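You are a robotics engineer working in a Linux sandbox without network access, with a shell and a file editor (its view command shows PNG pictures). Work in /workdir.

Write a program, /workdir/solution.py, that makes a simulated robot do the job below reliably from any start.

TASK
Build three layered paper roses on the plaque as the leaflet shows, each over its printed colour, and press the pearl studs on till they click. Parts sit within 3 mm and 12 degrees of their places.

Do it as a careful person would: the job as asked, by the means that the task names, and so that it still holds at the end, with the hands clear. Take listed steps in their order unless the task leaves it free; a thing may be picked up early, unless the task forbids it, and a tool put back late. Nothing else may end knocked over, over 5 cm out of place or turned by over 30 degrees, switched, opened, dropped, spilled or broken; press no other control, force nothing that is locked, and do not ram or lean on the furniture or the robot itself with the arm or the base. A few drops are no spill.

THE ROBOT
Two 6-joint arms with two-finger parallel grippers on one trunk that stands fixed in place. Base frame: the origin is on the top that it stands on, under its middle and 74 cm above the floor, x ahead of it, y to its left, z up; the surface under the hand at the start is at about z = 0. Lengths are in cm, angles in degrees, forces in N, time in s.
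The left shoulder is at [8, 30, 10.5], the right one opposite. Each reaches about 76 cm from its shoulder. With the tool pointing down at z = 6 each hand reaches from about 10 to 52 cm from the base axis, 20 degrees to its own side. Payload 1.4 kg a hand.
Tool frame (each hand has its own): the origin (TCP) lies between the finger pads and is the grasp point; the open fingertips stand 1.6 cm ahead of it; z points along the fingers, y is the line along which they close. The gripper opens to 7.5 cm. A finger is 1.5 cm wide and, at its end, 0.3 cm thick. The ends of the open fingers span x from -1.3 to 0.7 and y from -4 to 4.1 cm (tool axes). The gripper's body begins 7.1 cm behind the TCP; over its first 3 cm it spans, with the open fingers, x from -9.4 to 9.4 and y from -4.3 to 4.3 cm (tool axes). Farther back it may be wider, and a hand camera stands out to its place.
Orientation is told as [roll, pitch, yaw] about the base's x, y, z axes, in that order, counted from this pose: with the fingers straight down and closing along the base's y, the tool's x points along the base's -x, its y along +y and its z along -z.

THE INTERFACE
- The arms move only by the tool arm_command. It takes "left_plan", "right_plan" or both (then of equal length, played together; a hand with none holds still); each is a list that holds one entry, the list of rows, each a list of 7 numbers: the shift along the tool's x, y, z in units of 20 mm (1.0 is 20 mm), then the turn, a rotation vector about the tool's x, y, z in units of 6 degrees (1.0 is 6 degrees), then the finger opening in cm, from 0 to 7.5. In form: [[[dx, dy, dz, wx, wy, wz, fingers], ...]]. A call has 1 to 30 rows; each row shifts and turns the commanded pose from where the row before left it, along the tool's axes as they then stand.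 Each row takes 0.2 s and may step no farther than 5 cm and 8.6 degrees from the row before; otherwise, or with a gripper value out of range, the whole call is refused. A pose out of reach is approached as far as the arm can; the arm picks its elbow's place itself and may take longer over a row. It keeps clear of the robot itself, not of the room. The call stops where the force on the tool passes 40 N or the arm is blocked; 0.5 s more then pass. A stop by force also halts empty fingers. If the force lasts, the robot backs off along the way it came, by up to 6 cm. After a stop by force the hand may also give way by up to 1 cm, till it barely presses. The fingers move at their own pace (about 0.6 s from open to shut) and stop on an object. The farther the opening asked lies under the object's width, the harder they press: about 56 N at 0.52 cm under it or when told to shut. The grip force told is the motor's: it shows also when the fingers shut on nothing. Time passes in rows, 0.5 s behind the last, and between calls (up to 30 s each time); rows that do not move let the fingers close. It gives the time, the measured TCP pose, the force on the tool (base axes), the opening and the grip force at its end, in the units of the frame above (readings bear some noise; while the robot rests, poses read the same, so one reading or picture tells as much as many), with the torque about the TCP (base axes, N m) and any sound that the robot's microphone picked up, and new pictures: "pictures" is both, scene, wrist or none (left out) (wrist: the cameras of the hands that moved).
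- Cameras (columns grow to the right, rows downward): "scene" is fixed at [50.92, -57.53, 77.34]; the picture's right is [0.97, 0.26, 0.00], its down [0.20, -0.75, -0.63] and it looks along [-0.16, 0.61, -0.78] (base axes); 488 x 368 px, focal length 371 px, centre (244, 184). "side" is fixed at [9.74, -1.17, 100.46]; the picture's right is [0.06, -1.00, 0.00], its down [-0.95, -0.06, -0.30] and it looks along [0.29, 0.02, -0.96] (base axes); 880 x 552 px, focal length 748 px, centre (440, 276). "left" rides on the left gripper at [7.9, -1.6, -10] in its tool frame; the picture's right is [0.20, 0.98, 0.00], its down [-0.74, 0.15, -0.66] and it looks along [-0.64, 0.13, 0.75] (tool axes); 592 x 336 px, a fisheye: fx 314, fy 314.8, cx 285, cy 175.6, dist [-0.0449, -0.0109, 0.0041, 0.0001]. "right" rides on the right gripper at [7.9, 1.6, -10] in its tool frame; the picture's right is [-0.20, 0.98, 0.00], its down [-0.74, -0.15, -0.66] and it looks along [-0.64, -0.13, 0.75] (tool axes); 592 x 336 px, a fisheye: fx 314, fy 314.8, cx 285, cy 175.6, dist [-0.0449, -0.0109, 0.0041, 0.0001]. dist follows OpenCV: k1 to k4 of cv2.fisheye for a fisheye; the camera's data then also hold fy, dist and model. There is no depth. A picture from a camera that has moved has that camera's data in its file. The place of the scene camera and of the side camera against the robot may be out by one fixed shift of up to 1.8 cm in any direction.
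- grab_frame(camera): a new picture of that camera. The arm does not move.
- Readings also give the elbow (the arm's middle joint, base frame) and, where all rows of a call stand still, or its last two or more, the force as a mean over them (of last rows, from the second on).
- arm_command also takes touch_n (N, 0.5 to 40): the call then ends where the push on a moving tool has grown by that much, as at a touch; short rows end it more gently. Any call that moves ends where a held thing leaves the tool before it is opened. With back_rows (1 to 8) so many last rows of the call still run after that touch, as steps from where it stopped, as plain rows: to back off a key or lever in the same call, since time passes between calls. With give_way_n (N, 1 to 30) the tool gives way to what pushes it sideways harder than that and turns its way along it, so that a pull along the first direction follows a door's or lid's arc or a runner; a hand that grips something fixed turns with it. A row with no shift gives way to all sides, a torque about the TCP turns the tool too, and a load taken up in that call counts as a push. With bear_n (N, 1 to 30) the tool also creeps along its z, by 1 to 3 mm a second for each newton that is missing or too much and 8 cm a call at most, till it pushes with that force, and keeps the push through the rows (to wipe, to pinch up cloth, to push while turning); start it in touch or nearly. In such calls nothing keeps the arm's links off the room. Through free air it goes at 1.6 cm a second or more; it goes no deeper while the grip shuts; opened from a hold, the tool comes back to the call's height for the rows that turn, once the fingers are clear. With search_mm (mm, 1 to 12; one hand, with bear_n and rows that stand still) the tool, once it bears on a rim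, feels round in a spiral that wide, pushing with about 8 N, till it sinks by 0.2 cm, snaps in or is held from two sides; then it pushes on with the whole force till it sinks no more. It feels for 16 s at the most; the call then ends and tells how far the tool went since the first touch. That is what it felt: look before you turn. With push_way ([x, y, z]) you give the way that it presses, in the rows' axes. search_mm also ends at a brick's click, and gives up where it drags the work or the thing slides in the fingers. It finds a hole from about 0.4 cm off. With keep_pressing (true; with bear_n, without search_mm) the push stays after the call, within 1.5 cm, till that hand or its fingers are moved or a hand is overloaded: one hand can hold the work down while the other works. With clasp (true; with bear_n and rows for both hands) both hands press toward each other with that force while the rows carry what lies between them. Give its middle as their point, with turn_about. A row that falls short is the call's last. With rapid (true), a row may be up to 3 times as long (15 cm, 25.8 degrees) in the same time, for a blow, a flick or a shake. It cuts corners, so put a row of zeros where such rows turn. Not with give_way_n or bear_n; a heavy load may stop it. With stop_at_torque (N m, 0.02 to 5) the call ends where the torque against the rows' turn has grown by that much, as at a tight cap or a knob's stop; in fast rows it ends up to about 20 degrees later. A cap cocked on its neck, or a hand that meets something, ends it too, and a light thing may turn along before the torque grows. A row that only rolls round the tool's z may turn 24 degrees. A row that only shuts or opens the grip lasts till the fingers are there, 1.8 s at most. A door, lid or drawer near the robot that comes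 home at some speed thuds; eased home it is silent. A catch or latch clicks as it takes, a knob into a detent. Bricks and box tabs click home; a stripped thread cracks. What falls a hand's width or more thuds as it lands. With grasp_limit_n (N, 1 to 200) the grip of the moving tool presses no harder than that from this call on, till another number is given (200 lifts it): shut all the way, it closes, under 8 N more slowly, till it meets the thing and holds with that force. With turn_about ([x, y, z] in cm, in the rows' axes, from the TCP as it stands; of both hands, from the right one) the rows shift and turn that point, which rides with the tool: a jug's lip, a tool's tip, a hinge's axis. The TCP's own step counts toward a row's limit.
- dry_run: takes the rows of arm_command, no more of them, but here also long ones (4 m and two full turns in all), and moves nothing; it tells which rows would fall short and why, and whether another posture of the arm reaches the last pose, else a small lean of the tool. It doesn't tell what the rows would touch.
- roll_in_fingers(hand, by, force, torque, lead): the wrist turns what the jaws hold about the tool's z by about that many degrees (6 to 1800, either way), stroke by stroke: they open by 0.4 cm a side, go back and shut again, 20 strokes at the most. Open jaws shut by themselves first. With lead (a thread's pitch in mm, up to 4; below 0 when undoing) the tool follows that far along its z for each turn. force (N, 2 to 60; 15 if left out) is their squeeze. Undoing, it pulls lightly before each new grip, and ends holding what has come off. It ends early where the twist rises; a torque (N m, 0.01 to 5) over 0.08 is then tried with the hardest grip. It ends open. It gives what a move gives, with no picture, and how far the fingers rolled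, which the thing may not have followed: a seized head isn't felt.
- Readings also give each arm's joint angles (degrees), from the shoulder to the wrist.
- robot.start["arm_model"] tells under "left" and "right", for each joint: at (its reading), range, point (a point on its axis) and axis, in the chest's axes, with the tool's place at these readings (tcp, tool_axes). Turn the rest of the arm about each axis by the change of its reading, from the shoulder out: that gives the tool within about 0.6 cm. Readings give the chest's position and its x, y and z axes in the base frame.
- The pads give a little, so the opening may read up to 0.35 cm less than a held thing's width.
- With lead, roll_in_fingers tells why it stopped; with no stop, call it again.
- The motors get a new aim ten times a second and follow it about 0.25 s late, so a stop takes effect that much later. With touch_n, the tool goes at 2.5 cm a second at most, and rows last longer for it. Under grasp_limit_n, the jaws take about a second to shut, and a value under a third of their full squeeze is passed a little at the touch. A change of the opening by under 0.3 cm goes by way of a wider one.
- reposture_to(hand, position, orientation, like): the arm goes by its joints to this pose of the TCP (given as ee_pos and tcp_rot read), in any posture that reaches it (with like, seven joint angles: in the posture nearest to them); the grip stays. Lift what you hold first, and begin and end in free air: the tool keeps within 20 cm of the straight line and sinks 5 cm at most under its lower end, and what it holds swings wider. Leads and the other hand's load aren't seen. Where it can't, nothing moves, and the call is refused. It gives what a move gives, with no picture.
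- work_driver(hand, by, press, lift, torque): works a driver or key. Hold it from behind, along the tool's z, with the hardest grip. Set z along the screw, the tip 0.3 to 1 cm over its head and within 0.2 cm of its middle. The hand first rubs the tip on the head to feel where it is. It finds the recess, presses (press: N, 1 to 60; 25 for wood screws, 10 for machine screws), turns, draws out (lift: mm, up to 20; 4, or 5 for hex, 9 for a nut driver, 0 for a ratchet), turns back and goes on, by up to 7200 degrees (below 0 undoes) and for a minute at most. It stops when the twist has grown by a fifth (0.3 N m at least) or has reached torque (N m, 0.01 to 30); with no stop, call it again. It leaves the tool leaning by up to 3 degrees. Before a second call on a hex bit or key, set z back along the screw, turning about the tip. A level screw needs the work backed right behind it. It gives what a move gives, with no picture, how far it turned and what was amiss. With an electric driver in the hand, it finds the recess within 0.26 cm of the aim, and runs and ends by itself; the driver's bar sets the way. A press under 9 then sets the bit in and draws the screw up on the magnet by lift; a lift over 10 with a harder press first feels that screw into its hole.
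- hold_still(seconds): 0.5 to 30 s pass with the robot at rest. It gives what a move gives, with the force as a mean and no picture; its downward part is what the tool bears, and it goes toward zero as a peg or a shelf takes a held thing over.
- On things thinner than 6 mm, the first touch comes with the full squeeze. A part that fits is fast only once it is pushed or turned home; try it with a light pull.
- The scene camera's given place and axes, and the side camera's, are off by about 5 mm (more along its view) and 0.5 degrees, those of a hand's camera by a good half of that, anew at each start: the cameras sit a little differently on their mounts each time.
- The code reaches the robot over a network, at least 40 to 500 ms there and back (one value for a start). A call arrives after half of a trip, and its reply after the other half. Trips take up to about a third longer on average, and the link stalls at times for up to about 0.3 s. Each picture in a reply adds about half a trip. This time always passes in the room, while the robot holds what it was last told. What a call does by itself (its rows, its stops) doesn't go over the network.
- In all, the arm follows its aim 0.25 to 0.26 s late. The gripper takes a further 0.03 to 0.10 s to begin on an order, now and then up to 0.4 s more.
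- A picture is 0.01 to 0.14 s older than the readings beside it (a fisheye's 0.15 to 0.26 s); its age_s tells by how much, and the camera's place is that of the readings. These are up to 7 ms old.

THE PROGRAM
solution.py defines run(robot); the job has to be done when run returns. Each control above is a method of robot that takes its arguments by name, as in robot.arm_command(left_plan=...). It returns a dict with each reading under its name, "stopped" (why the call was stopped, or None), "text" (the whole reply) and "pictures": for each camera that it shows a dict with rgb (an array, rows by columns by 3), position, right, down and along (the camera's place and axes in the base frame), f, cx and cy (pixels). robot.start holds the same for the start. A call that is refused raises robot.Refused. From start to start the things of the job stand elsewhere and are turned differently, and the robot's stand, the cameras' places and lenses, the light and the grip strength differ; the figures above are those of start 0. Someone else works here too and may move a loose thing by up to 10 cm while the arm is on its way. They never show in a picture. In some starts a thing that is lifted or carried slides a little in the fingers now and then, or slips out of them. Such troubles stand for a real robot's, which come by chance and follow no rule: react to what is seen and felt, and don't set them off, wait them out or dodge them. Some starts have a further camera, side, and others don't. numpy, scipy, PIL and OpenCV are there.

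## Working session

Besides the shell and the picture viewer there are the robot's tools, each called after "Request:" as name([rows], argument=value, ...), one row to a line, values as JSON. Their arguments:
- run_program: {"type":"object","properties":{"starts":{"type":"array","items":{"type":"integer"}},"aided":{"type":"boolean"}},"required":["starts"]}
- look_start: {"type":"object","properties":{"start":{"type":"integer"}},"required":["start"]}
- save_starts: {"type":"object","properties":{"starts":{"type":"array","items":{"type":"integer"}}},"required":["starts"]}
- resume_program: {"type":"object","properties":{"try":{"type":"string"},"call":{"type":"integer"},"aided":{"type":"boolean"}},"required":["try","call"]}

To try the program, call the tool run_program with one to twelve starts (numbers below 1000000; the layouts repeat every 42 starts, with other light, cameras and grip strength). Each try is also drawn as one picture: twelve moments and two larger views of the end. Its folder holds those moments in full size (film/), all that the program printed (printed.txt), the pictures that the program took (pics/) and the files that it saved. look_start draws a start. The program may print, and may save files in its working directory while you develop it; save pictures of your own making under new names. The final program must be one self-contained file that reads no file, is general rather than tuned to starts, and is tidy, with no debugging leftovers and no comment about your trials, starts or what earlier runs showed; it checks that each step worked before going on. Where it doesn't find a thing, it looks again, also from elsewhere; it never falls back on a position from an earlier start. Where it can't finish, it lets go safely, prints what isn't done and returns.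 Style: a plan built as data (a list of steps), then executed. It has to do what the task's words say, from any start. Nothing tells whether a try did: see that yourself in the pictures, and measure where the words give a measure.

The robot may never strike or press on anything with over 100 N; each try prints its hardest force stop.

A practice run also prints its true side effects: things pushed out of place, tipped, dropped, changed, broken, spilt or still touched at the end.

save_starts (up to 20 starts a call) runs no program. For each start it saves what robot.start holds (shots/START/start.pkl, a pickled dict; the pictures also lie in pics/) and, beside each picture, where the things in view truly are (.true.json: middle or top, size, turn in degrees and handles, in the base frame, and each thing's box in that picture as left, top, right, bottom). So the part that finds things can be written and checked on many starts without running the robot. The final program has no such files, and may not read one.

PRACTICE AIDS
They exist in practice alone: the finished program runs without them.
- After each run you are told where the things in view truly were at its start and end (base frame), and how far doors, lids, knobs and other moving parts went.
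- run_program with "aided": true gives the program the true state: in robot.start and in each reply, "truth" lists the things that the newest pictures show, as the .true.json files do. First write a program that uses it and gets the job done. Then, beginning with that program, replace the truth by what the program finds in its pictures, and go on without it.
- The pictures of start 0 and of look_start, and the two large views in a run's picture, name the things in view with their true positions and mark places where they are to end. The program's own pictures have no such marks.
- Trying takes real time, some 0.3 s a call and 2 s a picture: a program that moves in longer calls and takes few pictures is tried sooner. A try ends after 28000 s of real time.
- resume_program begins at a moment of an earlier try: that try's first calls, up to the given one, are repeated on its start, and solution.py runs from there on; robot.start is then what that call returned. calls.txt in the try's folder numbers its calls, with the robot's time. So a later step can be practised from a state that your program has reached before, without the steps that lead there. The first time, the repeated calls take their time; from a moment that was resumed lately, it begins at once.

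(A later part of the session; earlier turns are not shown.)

```bash
cd /workdir; ls runs | tail -20; wc src/*.py; cat src/i_build.py
```

```text
034_start58
034_start59
034_start64
034_start65
034_start66
034_start67
034_start68
034_start69
035_start106
035_start107
035_start108
035_start110
035_start70
035_start71
035_start73
035_start76
035_start79
035_start80
035_start81
035_start95
   198    906   7537 src/a_geom.py
   153    923   7551 src/b_view.py
   206   1360  11157 src/c_parts.py
   156    914   7577 src/d_plaque.py
   247   1417  12100 src/e_arm.py
   207   1403  11280 src/f_room.py
   194   1193   9583 src/g_spot.py
   145    935   8098 src/gg_fallen.py
   200   1623  11676 src/h_grasp.py
   700   3955  35752 src/i_build.py
  2406  14629 122311 total


# ---------------------------------------------------------------- keeping track of things

ROUGH_PLAQUE = (scatter(2, 0.07, 0.1), (12, 8, 4, 2))
KNOWN_PLAQUE = (scatter([0.5, 0.5, 0.2], 0.006, 0.02), (16, 8, 4, 2))
WELL_SEEN = 0.1  # a sighting that is worth less may be of something else


def overhead(tool):
    """The tool's pose straight above, at the height for travelling."""
    return raised(tool, max(2, TRAVEL_HEIGHT + 0.2 - carry(tool, TIP)[2]))


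class Scout:
    """Moves the arms about and knows where the plaque and the loose parts are."""

    def __init__(self, robot):
        self.arms = left, right = Arm(robot, "left"), Arm(robot, "right")
        left.partner, right.partner = right, left
        self.room, self.parts, self.missed, self.deadline = None, [], [], 0
        self.built = {colour: [] for colour in PINS}

    def clock(self):
        return max(arm.reply["clock"] for arm in self.arms)

    def rest_pose(self, arm):
        return np.radians([65 * arm.linkage.side, 0, 85, 80, 0, 0])

    def parked(self, arm):
        return abs(arm.joints - self.rest_pose(arm)).max() < 8 * DEG

    def park(self, arm):
        if not self.parked(arm):
            self.travel(arm, self.rest_pose(arm))

    def travel(self, arm, joints, **options):
        """Takes an arm to these joints; where it finds no way, it draws in and tries once more."""
        for _ in range(0 if joints is None else 2):
            arm.take_stock()
            route = next(filter(arm.can_follow, self.room.routes(arm, joints)), None)
            if route is None:
                arm.move(drawn_in(arm.joints, 1))
            elif arm.move(*route, **options):
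                return
        raise Trouble(f"the {arm.name} arm has no way there")

    def go(self, arm, joints, **options):
        if self.clock() > self.deadline:
            raise Hopeless("it takes too long")
        self.park(arm.partner)
        self.travel(arm, joints, **options)

    def see_plaque(self, view, guesses=()):
        """The plaque's pose in the camera frame and its spread, wherever it is in the view; or None."""
        heights = {colour: 0.6 * len(kinds) for colour, kinds in self.built.items()}
        return find_plaque(view, [*guesses, *spot_plaque(view, heights)], self.bare(), *ROUGH_PLAQUE)

    def bare(self):
        return [colour for colour, kinds in self.built.items() if len(kinds) < 2]

    def sweep(self, arm, way):
        """Raw pictures all around an arm, with its fingers at several openings."""
        side, views = arm.linkage.side, []
        for swing, opening in zip(np.linspace(110, -59, 8), (7.5, 7.5, 5, 2.5, 0, 0, 0, 0)):
            arm.move(np.radians([swing * side, 5, 73, 82, -35 * side * way, 90 * side * way]), opening=opening)
            views.append(arm.snap())
        arm.move(self.rest_pose(arm))
        return views

    def survey(self):
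        """Looks over the whole table, and calibrates both arms and their cameras on the plaque."""
        def sight(fresh, guesses=()):
            views.extend(fresh)
            fits = [(view, self.see_plaque(view, guesses)) for view in fresh]
            sightings.extend((view.arm, view.joints, *fit) for view, fit in fits if fit)

        def map_room():
            plaque = calibrate(self.arms, sightings)
            for view in views:
                view.frame = view.arm.tool_at(view.joints) @ view.arm.mount
            self.room = Room(views, [arm.linkage.base for arm in self.arms], plaque)

        views, sightings = [], []
        for arm in self.arms:
            arm.move(np.radians([0, 5, 73, 82, 0, 0]), self.rest_pose(arm))
        for arm in self.arms:
            raw = self.sweep(arm, 1)
            arm.mount, arm.balance = find_mount(arm.mount, raw), white_balance(raw)
            sight([arm.develop(view) for view in raw])
        for arm in self.arms:
            if not sightings:
                sight([arm.develop(view) for view in self.sweep(arm, -1)])
        if not sightings:
            raise Trouble("the plaque isn't to be seen")
        map_room()
        for arm in self.arms:
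            for joints in most_unlike(self.room.vantages(arm, self.room.plaque[:3, 3], (24, 32, 42))[:12], 3):
                self.go(arm, joints)
                sight([arm.look()], [self.room.plaque])
        map_room()
        for view in views:
            self.parts = merge(self.parts, spot_parts(view, self.room, self.built))

    def notice_plaque(self, view):
        """Notes the plaque's pose in this view, if it is clearly seen; tells if so."""
        fit = self.see_plaque(view, [self.room.plaque])
        if fit and np.trace(fit[1][:2, :2]) < 0.15 ** 2:
            view.plaque = view.frame @ fit[0]
            if norm(offset(self.room.plaque, view.plaque) * [1, 1, 0, 0, 0, 10]) > 1.5:
                self.room.plaque = levelled(view.plaque, PLAQUE_TOP)
        return view.plaque is not None

    def was_missed(self, part):
        """Whether a hand has already come in vain for such a part at this place."""
        return any(other.is_a(part.kind, part.tint) and norm((other.place - part.place)[:2]) < 2
                   for other in self.missed)

    def notice(self, view):
        """Brings the list of loose parts up to date with this view; gives the parts in it."""
        self.notice_plaque(view)
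        self.room.trays = [fit_tray(view, tray) for tray in self.room.trays]
        found = [part for part in spot_parts(view, self.room, self.built) if part.measured or not self.was_missed(part)]
        self.parts = merge([part for part in self.parts if not plainly_in(view, part)], found)
        return found

    def look_at(self, place, arms, choice=0, distances=(32, 26, 42)):
        """A view of this place from above, by the handiest arm that can; or None. Each choice is from elsewhere."""
        for arm in sorted(arms, key=lambda arm: abs(norm(place[:2] - arm.linkage.base) - 25)):
            vantages = most_unlike(self.room.vantages(arm, place, distances)[:20], choice + 1, arm.eye_at)
            if vantages:
                self.go(arm, vantages[-1], opening=0, **({} if arm.load else {"grasp_limit_n": 200}))
                return arm.look()
        return None

    def lying(self, kind, tint):
        """The loose parts of this sort, the best seen first. One that has fallen has to be dealt with before all."""
        parts = sorted((part for part in self.parts if part.is_a(kind, tint)), key=lambda part: -part.worth)
        return [part for part in parts if part.fallen] or [part for part in parts if part.worth > WELL_SEEN] or parts

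    def mounted(self):
        return [Part(kind, tint_of(kind, colour), self.room.plaque @ seat(kind, colour), 1)
                for colour, kinds in self.built.items() for kind in kinds]

    def things(self, but=None):
        """Points on all that lies on the table."""
        loose = [carry(part.frame, part.shape.corners) for part in self.parts if part is not but]
        roses = [carry(part.frame, part.shape.solid) for part in self.mounted()]
        return np.concatenate([self.room.edges(), *loose, *roses])

    def gather_clues(self, kind, tint, near, least):
        """Looks for a part near a place from at least so many sides, and from more where there is a sign of it."""
        def may_lie(places):
            apart = (norm(places[:, None] - others, axis=2) > 1.3).all(1)
            on_table = self.room.top[cells(places)] & (self.room.gaps(places) > 0)
            return apart & on_table & (norm(places - near, axis=1) < 15)

        others = np.reshape([part.place for part in self.parts + self.mounted() if part.is_a(kind, tint)], (-1, 3))
        clues, place = [], near
        for choice in range(6):
            view = self.look_at(place, self.arms, choice, (25, 30, 38))
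            if view is None:
                break
            if self.notice_plaque(view):
                view.frame = self.room.plaque @ inverse(view.plaque) @ view.frame
            clues.append(Clues(view, SHAPES[kind], tint, may_lie))
            best, joined = max(clues, key=Clues.certainty), sum(one.view.plaque is not None for one in clues)
            if best.certainty() > 0.7:
                place, least = best.guesses[0][:3, 3], 6 if 0 < joined < 3 else 4
            if len(clues) >= least:
                break
        return clues

    def examine(self, kind, tint, near, least=5):
        """Finds a part that may lie in any way near a place; gives it, or None."""
        self.parts = [part for part in self.parts if not part.is_a(kind, tint) or norm((part.place - near)[:2]) > 2.5]
        clues = self.gather_clues(kind, tint, near, least)
        found = clues and locate(clues, self.room)
        if not found:
            return None
        part = Part(kind, tint, found[0], 1, True, found[1])
        off_plaque = outside(self.room.plaque, PLAQUE_HALF, part.place) > part.shape.radius
        if kind == "stud" and off_plaque:
            turned = stud_attitude(clues, part) if self.room.from_edges(part.place) > 2 else pose()
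            part.frame, part.by_plaque = levelled(part.frame, self.room.floor(part.place)) @ turned, None
        if off_plaque and lean(part.frame) < 8 * DEG and not self.was_missed(part):
            part = Part(kind, tint, levelled(part.frame, self.room.floor(part.place)), 0.15)
        self.parts = [other for other in self.parts if other.tint != tint or norm(other.place - part.place) > 2]
        self.parts.append(part)
        return part

    def follow(self, part, view):
        """Gives a fallen part its pose against the hand in this view; tells if it is still there."""
        with_plaque = part.by_plaque is not None and self.notice_plaque(view)
        frame, play = (view.plaque @ part.by_plaque, 0.15) if with_plaque else (part.frame, 1.4)
        support, part.frame = match_place(Clues(view, part.shape, part.tint), frame, play)
        return support > 0.45

    def look_again(self, kind, tint, least):
        """Examines, once each, the places where a sighting of at least this worth was missed; tells if it found one."""
        for part in reversed(self.missed):
            if part.is_a(kind, tint) and part.worth > least:
                part.worth = 0
                if self.examine(kind, tint, part.place, 3):
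                    return True
        return False

    def search(self, kind, tint, near):
        """Looks for a part: where it was missed, at others of its tint that were poorly seen, then all over."""
        if self.look_again(kind, tint, WELL_SEEN) or self.lying(kind, tint) or self.look_again(kind, tint, 0.06):
            return
        doubtful = [part.place for part in self.parts if part.tint == tint and part.worth < WELL_SEEN]
        grid = [place for place in MAP[40::40, 20::40].reshape(-1, 3) if self.room.top[cells(place)]]
        grid.sort(key=lambda place: norm(place - near))
        stops = [(near, 0), (near, 1)] + [(place, 0) for place in doubtful + grid] + [(place, 1) for place in grid]
        for place, choice in stops:
            view = self.look_at(place, self.arms, choice)
            if view and self.notice(view) and self.lying(kind, tint):
                return
        if not any(self.examine(kind, tint, place, 2) for place in [self.room.plaque[:3, 3], *grid]):
            raise Hopeless("it isn't to be found")

    def refind_plaque(self, arm, first=0):
        """Looks from well above for the plaque, wherever it is by now; gives the view."""
        for choice in range(first, first + 3):
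            view = self.look_at(self.room.plaque[:3, 3], [arm], choice)
            fit = view and self.see_plaque(view, [self.room.plaque])
            if fit:
                view.plaque = view.frame @ fit[0]
                self.room.plaque = levelled(view.plaque, PLAQUE_TOP)
                return view
        raise Trouble("the plaque isn't to be seen")

    def track_plaque(self, view):
        """Finds the plaque's pose as it is against the hand in this view; gives the view."""
        fit = find_plaque(view, [self.room.plaque], self.bare(), *KNOWN_PLAQUE)
        if not fit or np.trace(fit[1][:2, :2]) > 0.15 ** 2:
            raise PlaqueMoved("the plaque isn't where it was")
        view.plaque = view.frame @ fit[0]
        self.room.plaque = levelled(view.plaque, PLAQUE_TOP)
        return view


# ---------------------------------------------------------------- building

# Depths on the pin: the one that shows a part to be on it, and the least and most at which it is let go.
# Then how much the fingers open.
Release = namedtuple("Release", "sure least most opening")
RELEASES = {"leaf": Release(0.55, 0.85, 0.85, 0.6), "large": Release(0.44, 0.7, 0.7, 0.8),
            "medium": Release(0.26, 0.4, 0.62, 0.8), "small": Release(0.16, 0.27, 0.42, 0.9),
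            "stud": Release(0.26, 0.4, 0.4, 0.45)}
# From which turn on its pin a layer is turned back, and how much higher it is pinched then, above what lies below.
STRAIGHTENING = {"leaf": (7 * DEG, 0.1), "large": (7 * DEG, 0), "medium": (11 * DEG, 0.45), "small": (11 * DEG, 0.3)}


class Builder(Scout):
    """Picks parts up and puts them on the pins."""

    def __init__(self, robot):
        super().__init__(robot)
        self.clicked = dict.fromkeys(PINS, False)
        self.last_seen, self.failed, self.first_held = None, [], None

    def choose(self, kind, colour, habit):
        """The best grasp of a part for this pin, or None. habit favours grasps near the arm's present posture."""
        def cost(grasp):
            tried = sum(np.exp(-norm(grasp.joints - joints) ** 2 / 0.2) for joints in self.failed)
            return grasp.cost + habit * norm(grasp.joints - grasp.arm.joints) + 3 * tried

        def total(order):
            first, *others = (ways[part][pin] for part, pin in zip(order, pins))
            return 1.02 * min(map(cost, first), default=50) + sum(min([50] + [g.cost for g in rest]) for rest in others)

        tint = tint_of(kind, colour)
        pins = [colour] + [pin for pin in PINS if pin != colour != tint and kind not in self.built[pin]]
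        at_pin = {pin: {arm: stances(self.room, arm, kind, self.room.plaque @ on_tip(kind, pin))
                        for arm in self.arms} for pin in pins}
        ways = {}
        for part in self.lying(kind, tint)[:len(pins)]:
< truncated lines 312-436 >
... part.refit(view, axes.T @ scatter(shift, tilt, tilt) @ axes, enough=enough)
        if fitted:
            before, after = (view.pixels(carry(state.frame, part.shape.corners)) for state in (part, fitted))
            if norm(after - before, axis=1).mean() > least:
                arm.load, arm.held = fitted, inverse(arm.tool) @ fitted.frame
        return view

    def let_go(self, arm, wide=False):
        arm.relax()
        opening = WIDE_OPEN if wide else min(arm.width + RELEASES[arm.load.kind].opening, WIDE_OPEN)
        for _ in range(3):
            arm.command([], opening=opening, rest=4)
            if arm.width > opening - 0.15:
                break
        arm.load = None
        self.rise(arm)

    def rise(self, arm):
        arm.creep(TIP, carry(arm.tool, TIP) + Z * 1.2, ANY_WAY, 0.5, 2)
        arm.move(arm.approach(raised(overhead(arm.tool), 0.5), 45 * DEG))

    def set_down(self, arm, colour):
        """Lays the held part on free ground from where it can be taken to its pin, as upright as the hand can.

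        A fallen stud goes on a dark tray, against which it shows whether it stands.
        """
        part, pin, things = arm.load, carry(self.room.plaque, [*PINS[colour], 0]), self.things()
        taker = min(self.arms, key=lambda other: abs(norm(pin[:2] - other.linkage.base) - 28))
        ways, on_tray = [], 15 * (part.kind == "stud" and part.fallen)
        for spot in free_spots(self.room, self.parts + self.missed, [arm] if on_tray else [arm, taker], pin, on_tray):
            ways += ways_down(self.room, arm, spot, things)
            cost, tool = min(ways, key=lambda way: way[0])
            if cost < 4 + len(ways) / 800:
                break
        if not ways or cost == np.inf:
            raise Trouble("there is no room to set it down")
        floor = part.shape.bottom(tool @ arm.held)
        self.go(arm, arm.approach(overhead(tool)))
        self.watch_load(arm)
        tool = raised(tool, floor + (0.2 if part.fallen else 0.05) - part.shape.bottom(tool @ arm.held))
        arm.move(arm.approach(raised(tool, 0.75)))
        arm.settle(tool, 1, 0.1, arm.held[:3, 3], tries=4)
        frame = arm.tool @ arm.held
        self.let_go(arm, wide=lean(frame) > 40 * DEG)
        self.parts.append(Part(part.kind, part.tint, levelled(frame, floor), 0.15))

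    def sight_pin(self, arm, colour):
        """Where the pin's tip is from the held part's hole."""
        view = self.watch_load(arm, least=0.8 if arm.load.shape.lobes else 3.2)
        part = arm.load
        if part.kind == "stud":
            shifted = norm(offset(self.first_held, arm.held)[:3]) > 0.2 and "snap" not in arm.sounds
        else:
            shifted = part.kind != "leaf" and hole_shift(view, inverse(arm.mount) @ arm.held) > 0.17
        if shifted:
            raise Trouble("it has shifted in the fingers")
        view.free &= 1 - cv2.dilate(silhouette(view, part.shape, part.frame), np.ones((9, 9)))
        return carry(self.track_plaque(view).plaque, [*PINS[colour], PIN_HEIGHT]) - (arm.tool @ arm.held)[:3, 3]

    def shift_load(self, arm, shift, means, within, tries=8):
        hole = arm.held[:3, 3]
        return arm.creep(hole, carry(arm.tool, hole) + shift, means, within, tries)

    def bring_over_pin(self, arm, colour):
        """Takes the held part, turned as the leaflet shows, to just over the tip of its pin."""
        def over(height):
            tip = self.room.plaque @ on_tip(arm.load.kind, colour)
            tools = [tip @ pose(turn(Z * angle)) @ inverse(arm.held) for angle in np.arange(0, 6.28, period)]
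            costs = [effort(self.room, arm, tool, arm.width, 2 * DEG) + blindness(self.room, tool)
                     + habit * norm(offset(arm.tool, tool)[3:]) for tool in tools]
            if min(costs) == np.inf:
                raise Trouble("the hand can't bring it to the pin as it holds it")
            return raised(tools[np.argmin(costs)], height)

        period, habit = arm.load.shape.period, 0
        for _ in range(3):
            self.go(arm, arm.approach(overhead(over(0) @ pose(at=-2.5 * X))))
            try:
                self.sight_pin(arm, colour)
                break
            except PlaqueMoved:
                self.refind_plaque(arm)
        habit = 5
        arm.move(arm.approach(over(1.5)))
        arm.settle(over(1.1), 0.2, 0.25, arm.held[:3, 3], tries=3)
        arm.relax()

    def line_up(self, arm, colour):
        """Steers the hole onto the arc along which the shoulder lowers it to the pin; gives the way left."""
        for _ in range(7):
            tip, way = self.sight_pin(arm, colour), arm.jacobian(arm.held[:3, 3])[:3, 1]
            miss = tip - way * tip[2] / way[2]
            if tip[2] > -0.25 and norm(miss) > 0.15:
                self.shift_load(arm, tip + Z * 0.5, UPRIGHT, 0.15, 3)
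            elif tip[2] < -0.85:
                self.shift_load(arm, miss, SIDEWAYS, 0.08, 4)
                self.shift_load(arm, tip + Z * 0.6, UPRIGHT, 0.22, 2)
            else:
                self.shift_load(arm, miss, SIDEWAYS, 0.04)
                if norm(miss) < 0.1:
                    break
        return tip

    def headroom(self, arm):
        """How deep the held part can go on its pin before the fingertips come near the petals below."""
        level = list(SHAPES).index(arm.load.kind) - 1
        below = HUB_HEIGHT * level + list(SHAPES.values())[level].height if level >= 0 else 0
        fingers = carry(arm.tool, finger_points(arm.width + RELEASES[arm.load.kind].opening))
        return PIN_HEIGHT + fingers[:, 2].min() - (arm.tool @ arm.held)[2, 3] - below - 0.28

    def thread(self, arm, colour):
        """Slips the held part over the tip of its pin."""
        sure, least, most, _ = RELEASES[arm.load.kind]
        for _ in range(3):
            self.bring_over_pin(arm, colour)
            self.shift_load(arm, self.line_up(arm, colour) - Z * min(0.18, least / 2), UPRIGHT, 0.15, 2)
            depth = np.clip(self.headroom(arm), least, most)
            self.shift_load(arm, self.sight_pin(arm, colour) - Z * depth, ANY_WAY, 0.09, 3 * ("snap" not in arm.sounds))
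            if "snap" in arm.sounds:
                return
            tip = self.sight_pin(arm, colour)
            if tip[2] > sure and norm(tip[:2]) < 0.25 and lean(arm.tool @ arm.held) < 12 * DEG:
                self.shift_load(arm, Z * max(0, tip[2] - max(self.headroom(arm), least)), UPRIGHT, 0.1, 2)
                return
            self.shift_load(arm, Z * 1.0, UPRIGHT, 0.3, 3)
        raise Trouble("it doesn't go over the pin")

    def confirm(self, arm, kind, colour):
        """Makes sure that a part sits on its pin, from here or else from farther off; gives how far it is turned."""
        for attempt in range(3):
            try:
                view = self.refind_plaque(arm, attempt - 1) if attempt else self.track_plaque(arm.look())
            except PlaqueMoved:
                continue
            seated = view.plaque @ raised(seat(kind, colour), 0.15 * (kind == "stud"))
            support, turned = rim_support(view, SHAPES[kind], inverse(view.frame) @ seated)
            if support > 0.7:
                return turned
        raise Dropped("it doesn't sit on its pin", carry(self.room.plaque, [*PINS[colour], 0]))

    def go_over_pin(self, kind, colour):
        """Takes the handiest hand, open, to above a pin; gives its arm."""
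        frame = self.room.plaque @ on_tip(kind, colour)
        ways = [(cost + TILTS[way[0]] + 0.8 * self.parked(arm), way, arm)
                for arm in self.arms for way, cost in stances(self.room, arm, "stud", frame).items()]
        if not ways:
            raise Trouble("no hand gets to the pin")
        _, way, arm = min(ways, key=lambda entry: entry[0])
        self.go(arm, arm.approach(overhead(frame @ hold("stud", *way))), opening=WIDE_OPEN, grasp_limit_n=200)
        return arm

    def straighten(self, kind, colour, turned):
        """Pinches a layer that is turned on its pin and turns it back."""
        on_plaque = seat(kind, colour) @ pose(turn(Z * turned))
        part = Part(kind, tint_of(kind, colour), self.room.plaque @ on_plaque, 1)
        things, grip, ways = self.things(), GRIPS[kind]._replace(opening=GRIPS[kind].width + 0.7, depth=0.1), []
        things = things[norm((things - part.place)[:, :2], axis=1) > 3.7]
        for arm in self.arms:
            for (tilt, around), cost in stances(self.room, arm, kind, part.frame).items():
                holding = raised(hold(kind, tilt, around), STRAIGHTENING[kind][1])
                cost += 3 * TILTS[tilt] + 30 * max(0, 0.85 - finger_room(part.frame @ holding, grip, things, 0)) ** 2
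                ways.append(Grasp(cost, arm, part, grip, holding, None))
        if not ways:
            raise Trouble("no hand gets to it")
        grasp = min(ways, key=lambda way: way.cost)
        arm = grasp.arm
        self.go(arm, arm.approach(overhead(part.frame @ grasp.hold)), opening=grip.opening, grasp_limit_n=200)
        frame = self.reach_down(grasp, on_plaque).frame
        arm.command([], opening=0, rest=8, grasp_limit_n=3)
        goals = [frame @ pose(turn(-Z * turned * share)) @ inverse(frame) @ arm.tool for share in (0.25, 0.5, 0.75, 1)]
        with contextlib.suppress(Dropped):
            arm.move(*map(arm.approach, goals), loaded=True)
        arm.load, arm.held = part, inverse(grasp.hold)
        self.let_go(arm)

    def press(self, arm, colour):
        """Leans on a stud with the shut fingertips, a little harder each time, till it clicks."""
        top = np.r_[PINS[colour], PIN_HEIGHT + SHAPES["stud"].height - 0.35]
        point = np.array([0.05 - np.clip(1.2 * arm.tool[2, 0], -0.4, 0.4), 0, FINGERTIP])
        tool = pose(arm.tool, carry(self.room.plaque, top)) @ pose(at=-point)
        arm.sounds = ""
        arm.command([], opening=0, rest=6, grasp_limit_n=GRIPS["stud"].force)
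        arm.move(arm.approach(raised(tool, 1.1)))
        arm.relax()
        for _ in range(3):
            goal, way = carry(self.track_plaque(arm.look()).plaque, top), arm.jacobian(point)[:3, 1]
            above = goal + way * (carry(arm.tool, point) - goal)[2] / way[2]
            near = norm(above - carry(arm.tool, point)) < 0.4
            arm.creep(point, above, SIDEWAYS, 0.07)
            if near:
                break
        arm.creep(point, goal, UPRIGHT, 0.15, 2)
        for _ in range(16):
            if "snap" not in arm.sounds:
                arm.command([arm.aim - arm.jacobian(point)[2] * [0, 1, 1, 0, 0, 0] * 0.011 * DEG])
        arm.relax()
        self.rise(arm)
        self.clicked[colour] = "snap" in arm.sounds

    def back_off(self, colour):
        """After a mishap: lifts both hands clear and lays down what they hold."""
        for arm in self.arms:
            if carry(arm.tool, TIP)[2] < TRAVEL_HEIGHT - 0.8:
                if not arm.load and arm.opening < arm.width - 0.5:
                    arm.command([], opening=arm.width + 1, rest=4)
                self.rise(arm)
            if arm.load:
                self.set_down(arm, colour)

    def fell_onto_pin(self, kind, colour, place):
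        """Looks for a part that was lost near this place; tells if it has come to sit on its pin."""
        part = self.examine(kind, tint_of(kind, colour), place)
        if part is None or part.by_plaque is None:
            return False
        away = offset(seat(kind, colour), part.by_plaque)
        if norm(away[:2]) > 0.4 or away[2] > 0.55 or lean(part.frame) > 12 * DEG:
            return False
        self.parts.remove(part)
        return True

    def mount(self, kind, colour, lost_at=None):
        """Puts one part on its pin."""
        if len(self.built[colour]) != list(SHAPES).index(kind):
            raise Hopeless("the part below it is missing")
        self.last_seen, self.failed = self.room.plaque[:3, 3], []
        for _ in range(16):
            try:
                self.back_off(colour)
                if lost_at is not None and self.fell_onto_pin(kind, colour, lost_at):
                    break
                lost_at = None
                grasp = self.fetch(kind, colour)
                if grasp.direct:
                    grasp.arm.sounds = ""
                    self.thread(grasp.arm, colour)
                    self.let_go(grasp.arm)
                    self.clicked[colour] = kind == "stud" and "snap" in grasp.arm.sounds
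                    self.confirm(grasp.arm, kind, colour)
                    break
                if grasp.part.by_plaque is not None and self.built[colour]:
                    with contextlib.suppress(Hopeless):
                        self.secure(self.built[colour][-1], colour)
            except Trouble as trouble:
                print(f"{colour} {kind}: {trouble}; trying again")
                if isinstance(trouble, Dropped):
                    self.last_seen = lost_at = trouble.place
        else:
            self.back_off(colour)
            raise Hopeless("it didn't get on its pin")
        self.built[colour].append(kind)

    def secure(self, kind, colour):
        """Makes sure that a rose's top part is still on its pin; turns it back or presses it home if need be."""
        if kind not in self.built[colour]:
            raise Hopeless("it isn't on its pin")
        for _ in range(5):
            try:
                self.back_off(colour)
                arm = self.go_over_pin(kind, colour)
                turned = self.confirm(arm, kind, colour)
                if self.clicked[colour] if kind == "stud" else abs(turned) < STRAIGHTENING[kind][0]:
                    return
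                if kind == "stud":
                    self.press(arm, colour)
                else:
                    self.straighten(kind, colour, turned)
            except Trouble as trouble:
                print(f"{colour} {kind}: {trouble}; trying again")
                if isinstance(trouble, Dropped):
                    self.built[colour].pop()
                    self.mount(kind, colour, trouble.place)
        raise Hopeless("it doesn't sit as it should")

    def finish(self):
        self.back_off(next(iter(PINS)))
        for arm in self.arms:
            self.park(arm)


STEP_TIME = 900  # after so many seconds a step is given up
PLAN = [(Builder.survey, ()),
        *[(action, (kind, colour)) for kind in ("leaf", "large", "medium", "small")
          for action in (Builder.mount, Builder.secure) for colour in PINS],
        *[(action, ("stud", colour)) for colour in PINS for action in (Builder.mount, Builder.secure)],
        (Builder.finish, ())]


def run(robot):
    builder = Builder(robot)
    for action, details in PLAN:
        builder.deadline = builder.clock() + STEP_TIME
        try:
            action(builder, *details)
        except (Trouble, Hopeless, robot.Refused) as reason:
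            print(f"Not done: {action.__name__} {' '.join(details)}: {reason}")
            if builder.room is None:
                return
```

```bash
cd /workdir; sed -n 305,440p src/i_build.py
```

```text
        tint, in_view = tint_of(kind, colour), []
        for attempt in range(10):
            if not any(part.worth > WELL_SEEN for part in self.lying(kind, tint)):
                self.search(kind, tint, self.last_seen)
            grasp = self.choose(kind, colour, 0.1 + attempt ** 2 * bool(in_view))
            if grasp is None:
                in_view = []
                continue
            arm, tool = grasp.arm, grasp.part.frame @ grasp.hold
            above = arm.approach(overhead(tool))
            away = offset(arm.tool, arm.tool_at(above))
            self.failed.append(grasp.joints)
            if grasp.part in in_view and norm(away[:3]) < 2.5 and norm(away[3:]) < 40 * DEG:
                (self.pick_up if grasp.shift is None else self.slide)(grasp)
                self.failed.clear()
                return grasp
            self.go(arm, above, opening=grasp.grip.opening, grasp_limit_n=200)
            self.failed.pop()
            in_view = self.look_under(arm, grasp.part)
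        raise Trouble("no hand gets to it")

    def look_under(self, arm, part):
        """Looks at a part that should be under the hand; gives the parts that are seen."""
        view = arm.look()
        if part.fallen and self.follow(part, view):
            self.room.trays = [fit_tray(view, tray) for tray in self.room.trays]
            return [part]
        self.parts.remove(part)
        found = self.notice(view)
        if not any(other.is_a(part.kind, part.tint) and norm(other.place - part.place) < 4 for other in found):
            self.missed.append(part)
        return found

    def miss(self, grasp, text):
        """Gives the trouble of a failed grasp. A fallen part is looked for anew, any other at every second miss."""
        if grasp.part in self.parts and (grasp.part.fallen or len(self.failed) % 2 == 0):
            self.parts.remove(grasp.part)
            self.missed.append(grasp.part)
        return Trouble(text)

    def reach_down(self, grasp, on_plaque=None):
        """Lowers the fingers to their place at a part, which is loose or has a pose on the plaque; gives the part."""
        arm, part = grasp.arm, grasp.part
        for _ in range(3):
            arm.move(arm.approach(raised(part.frame @ grasp.hold, 1.5)), opening=grasp.grip.opening)
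            if on_plaque is not None:
                part.frame = self.track_plaque(arm.look()).plaque @ on_plaque
            elif part.fallen:
                part = self.follow(part, arm.look()) and part
            else:
                part = part.refit(arm.look(), scatter([0.15, 0.15, 0.04], 0.01, 0.02))
            if not part:
                raise self.miss(grasp, "it isn't under the hand")
            goal = carry(part.frame @ grasp.hold, TIP)
            if norm((goal - carry(arm.tool, TIP))[:2]) < 0.6:
                break
        arm.creep(TIP, goal + Z * 0.45, ANY_WAY, 0.25, 2, 0.7)
        arm.creep(TIP, goal, ANY_WAY, 0.11, 4, 0.2 * grasp.grip.depth)
        arm.relax()
        if not arm.creep(TIP, goal, ANY_WAY, 0.35, 2, 0.2):
            arm.relax()
            raise self.miss(grasp, "the fingers don't get down to it")
        return part

    def slide(self, grasp):
        arm, part = grasp.arm, self.reach_down(grasp)
        steps = np.linspace(0, grasp.shift, int(norm(grasp.shift) / 0.8)) - 0.7 * Z
        arm.move(*[arm.approach(pose(at=step) @ arm.tool) for step in steps], loaded=True)
        arm.relax()
        self.rise(arm)
        grasp.part.frame = pose(at=grasp.shift) @ part.frame

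    def pick_up(self, grasp):
        arm, part, grip = grasp.arm, self.reach_down(grasp), grasp.grip
        held = inverse(arm.tool) @ part.frame
        held[:3, 3] -= Y * carry(held, Z * grip.height)[1]
        before, narrowest = arm.tool, min(grip.width, GRIPS[part.kind].width)
        for _ in range(3):
            arm.command([], opening=0, rest=8, grasp_limit_n=grip.force)
            if arm.width < narrowest + 0.15:
                break
        if not narrowest - 0.45 < arm.width < grip.width + 0.45:
            raise self.miss(grasp, "the fingers missed it")
        self.parts.remove(grasp.part)
        arm.load, arm.held = part, held
        self.watch_load(arm, np.hypot([0.15, 0.06, 0.04], offset(before, arm.tool)[:3]), 3 * DEG, 0)
        arm.move(arm.approach(raised(arm.tool, 1.5)), arm.approach(overhead(arm.tool)))
        self.watch_load(arm)
        self.first_held = arm.held

    def watch_load(self, arm, shift=(0.1, 0.04, 0.3), tilt=6 * DEG, least=0.8):
        """Looks how the part sits in the fingers; a change under least pixels is noise. Gives the view."""
        part = arm.load
        if arm.width < 0.3:
            arm.lose_load()
        view = arm.look()
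        part.frame = arm.tool @ arm.held
        tilt, enough = (tilt, 0.5) if part.shape.lobes else (0.005, 0.72)
        axes = block_diag(*[arm.held[:3, :3]] * 2)
        fitted = not part.fallen and part.refit(view, axes.T @ scatter(shift, tilt, tilt) @ axes, enough=enough)
        if fitted:
            before, after = (view.pixels(carry(state.frame, part.shape.corners)) for state in (part, fitted))
            if norm(after - before, axis=1).mean() > least:
                arm.load, arm.held = fitted, inverse(arm.tool) @ fitted.frame
        return view

    def let_go(self, arm, wide=False):
        arm.relax()
        opening = WIDE_OPEN if wide else min(arm.width + RELEASES[arm.load.kind].opening, WIDE_OPEN)
        for _ in range(3):
            arm.command([], opening=opening, rest=4)
            if arm.width > opening - 0.15:
                break
        arm.load = None
        self.rise(arm)

    def rise(self, arm):
        arm.creep(TIP, carry(arm.tool, TIP) + Z * 1.2, ANY_WAY, 0.5, 2)
        arm.move(arm.approach(raised(overhead(arm.tool), 0.5), 45 * DEG))

    def set_down(self, arm, colour):
        """Lays the held part on free ground from where it can be taken to its pin, as upright as the hand can.

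        A fallen stud goes on a dark tray, against which it shows whether it stands.
        """
        part, pin, things = arm.load, carry(self.room.plaque, [*PINS[colour], 0]), self.things()
        taker = min(self.arms, key=lambda other: abs(norm(pin[:2] - other.linkage.base) - 28))
        ways, on_tray = [], 15 * (part.kind == "stud" and part.fallen)
        for spot in free_spots(self.room, self.parts + self.missed, [arm] if on_tray else [arm, taker], pin, on_tray):
            ways += ways_down(self.room, arm, spot, things)
            cost, tool = min(ways, key=lambda way: way[0])
            if cost < 4 + len(ways) / 800:
                break
        if not ways or cost == np.inf:
            raise Trouble("there is no room to set it down")
        floor = part.shape.bottom(tool @ arm.held)
```

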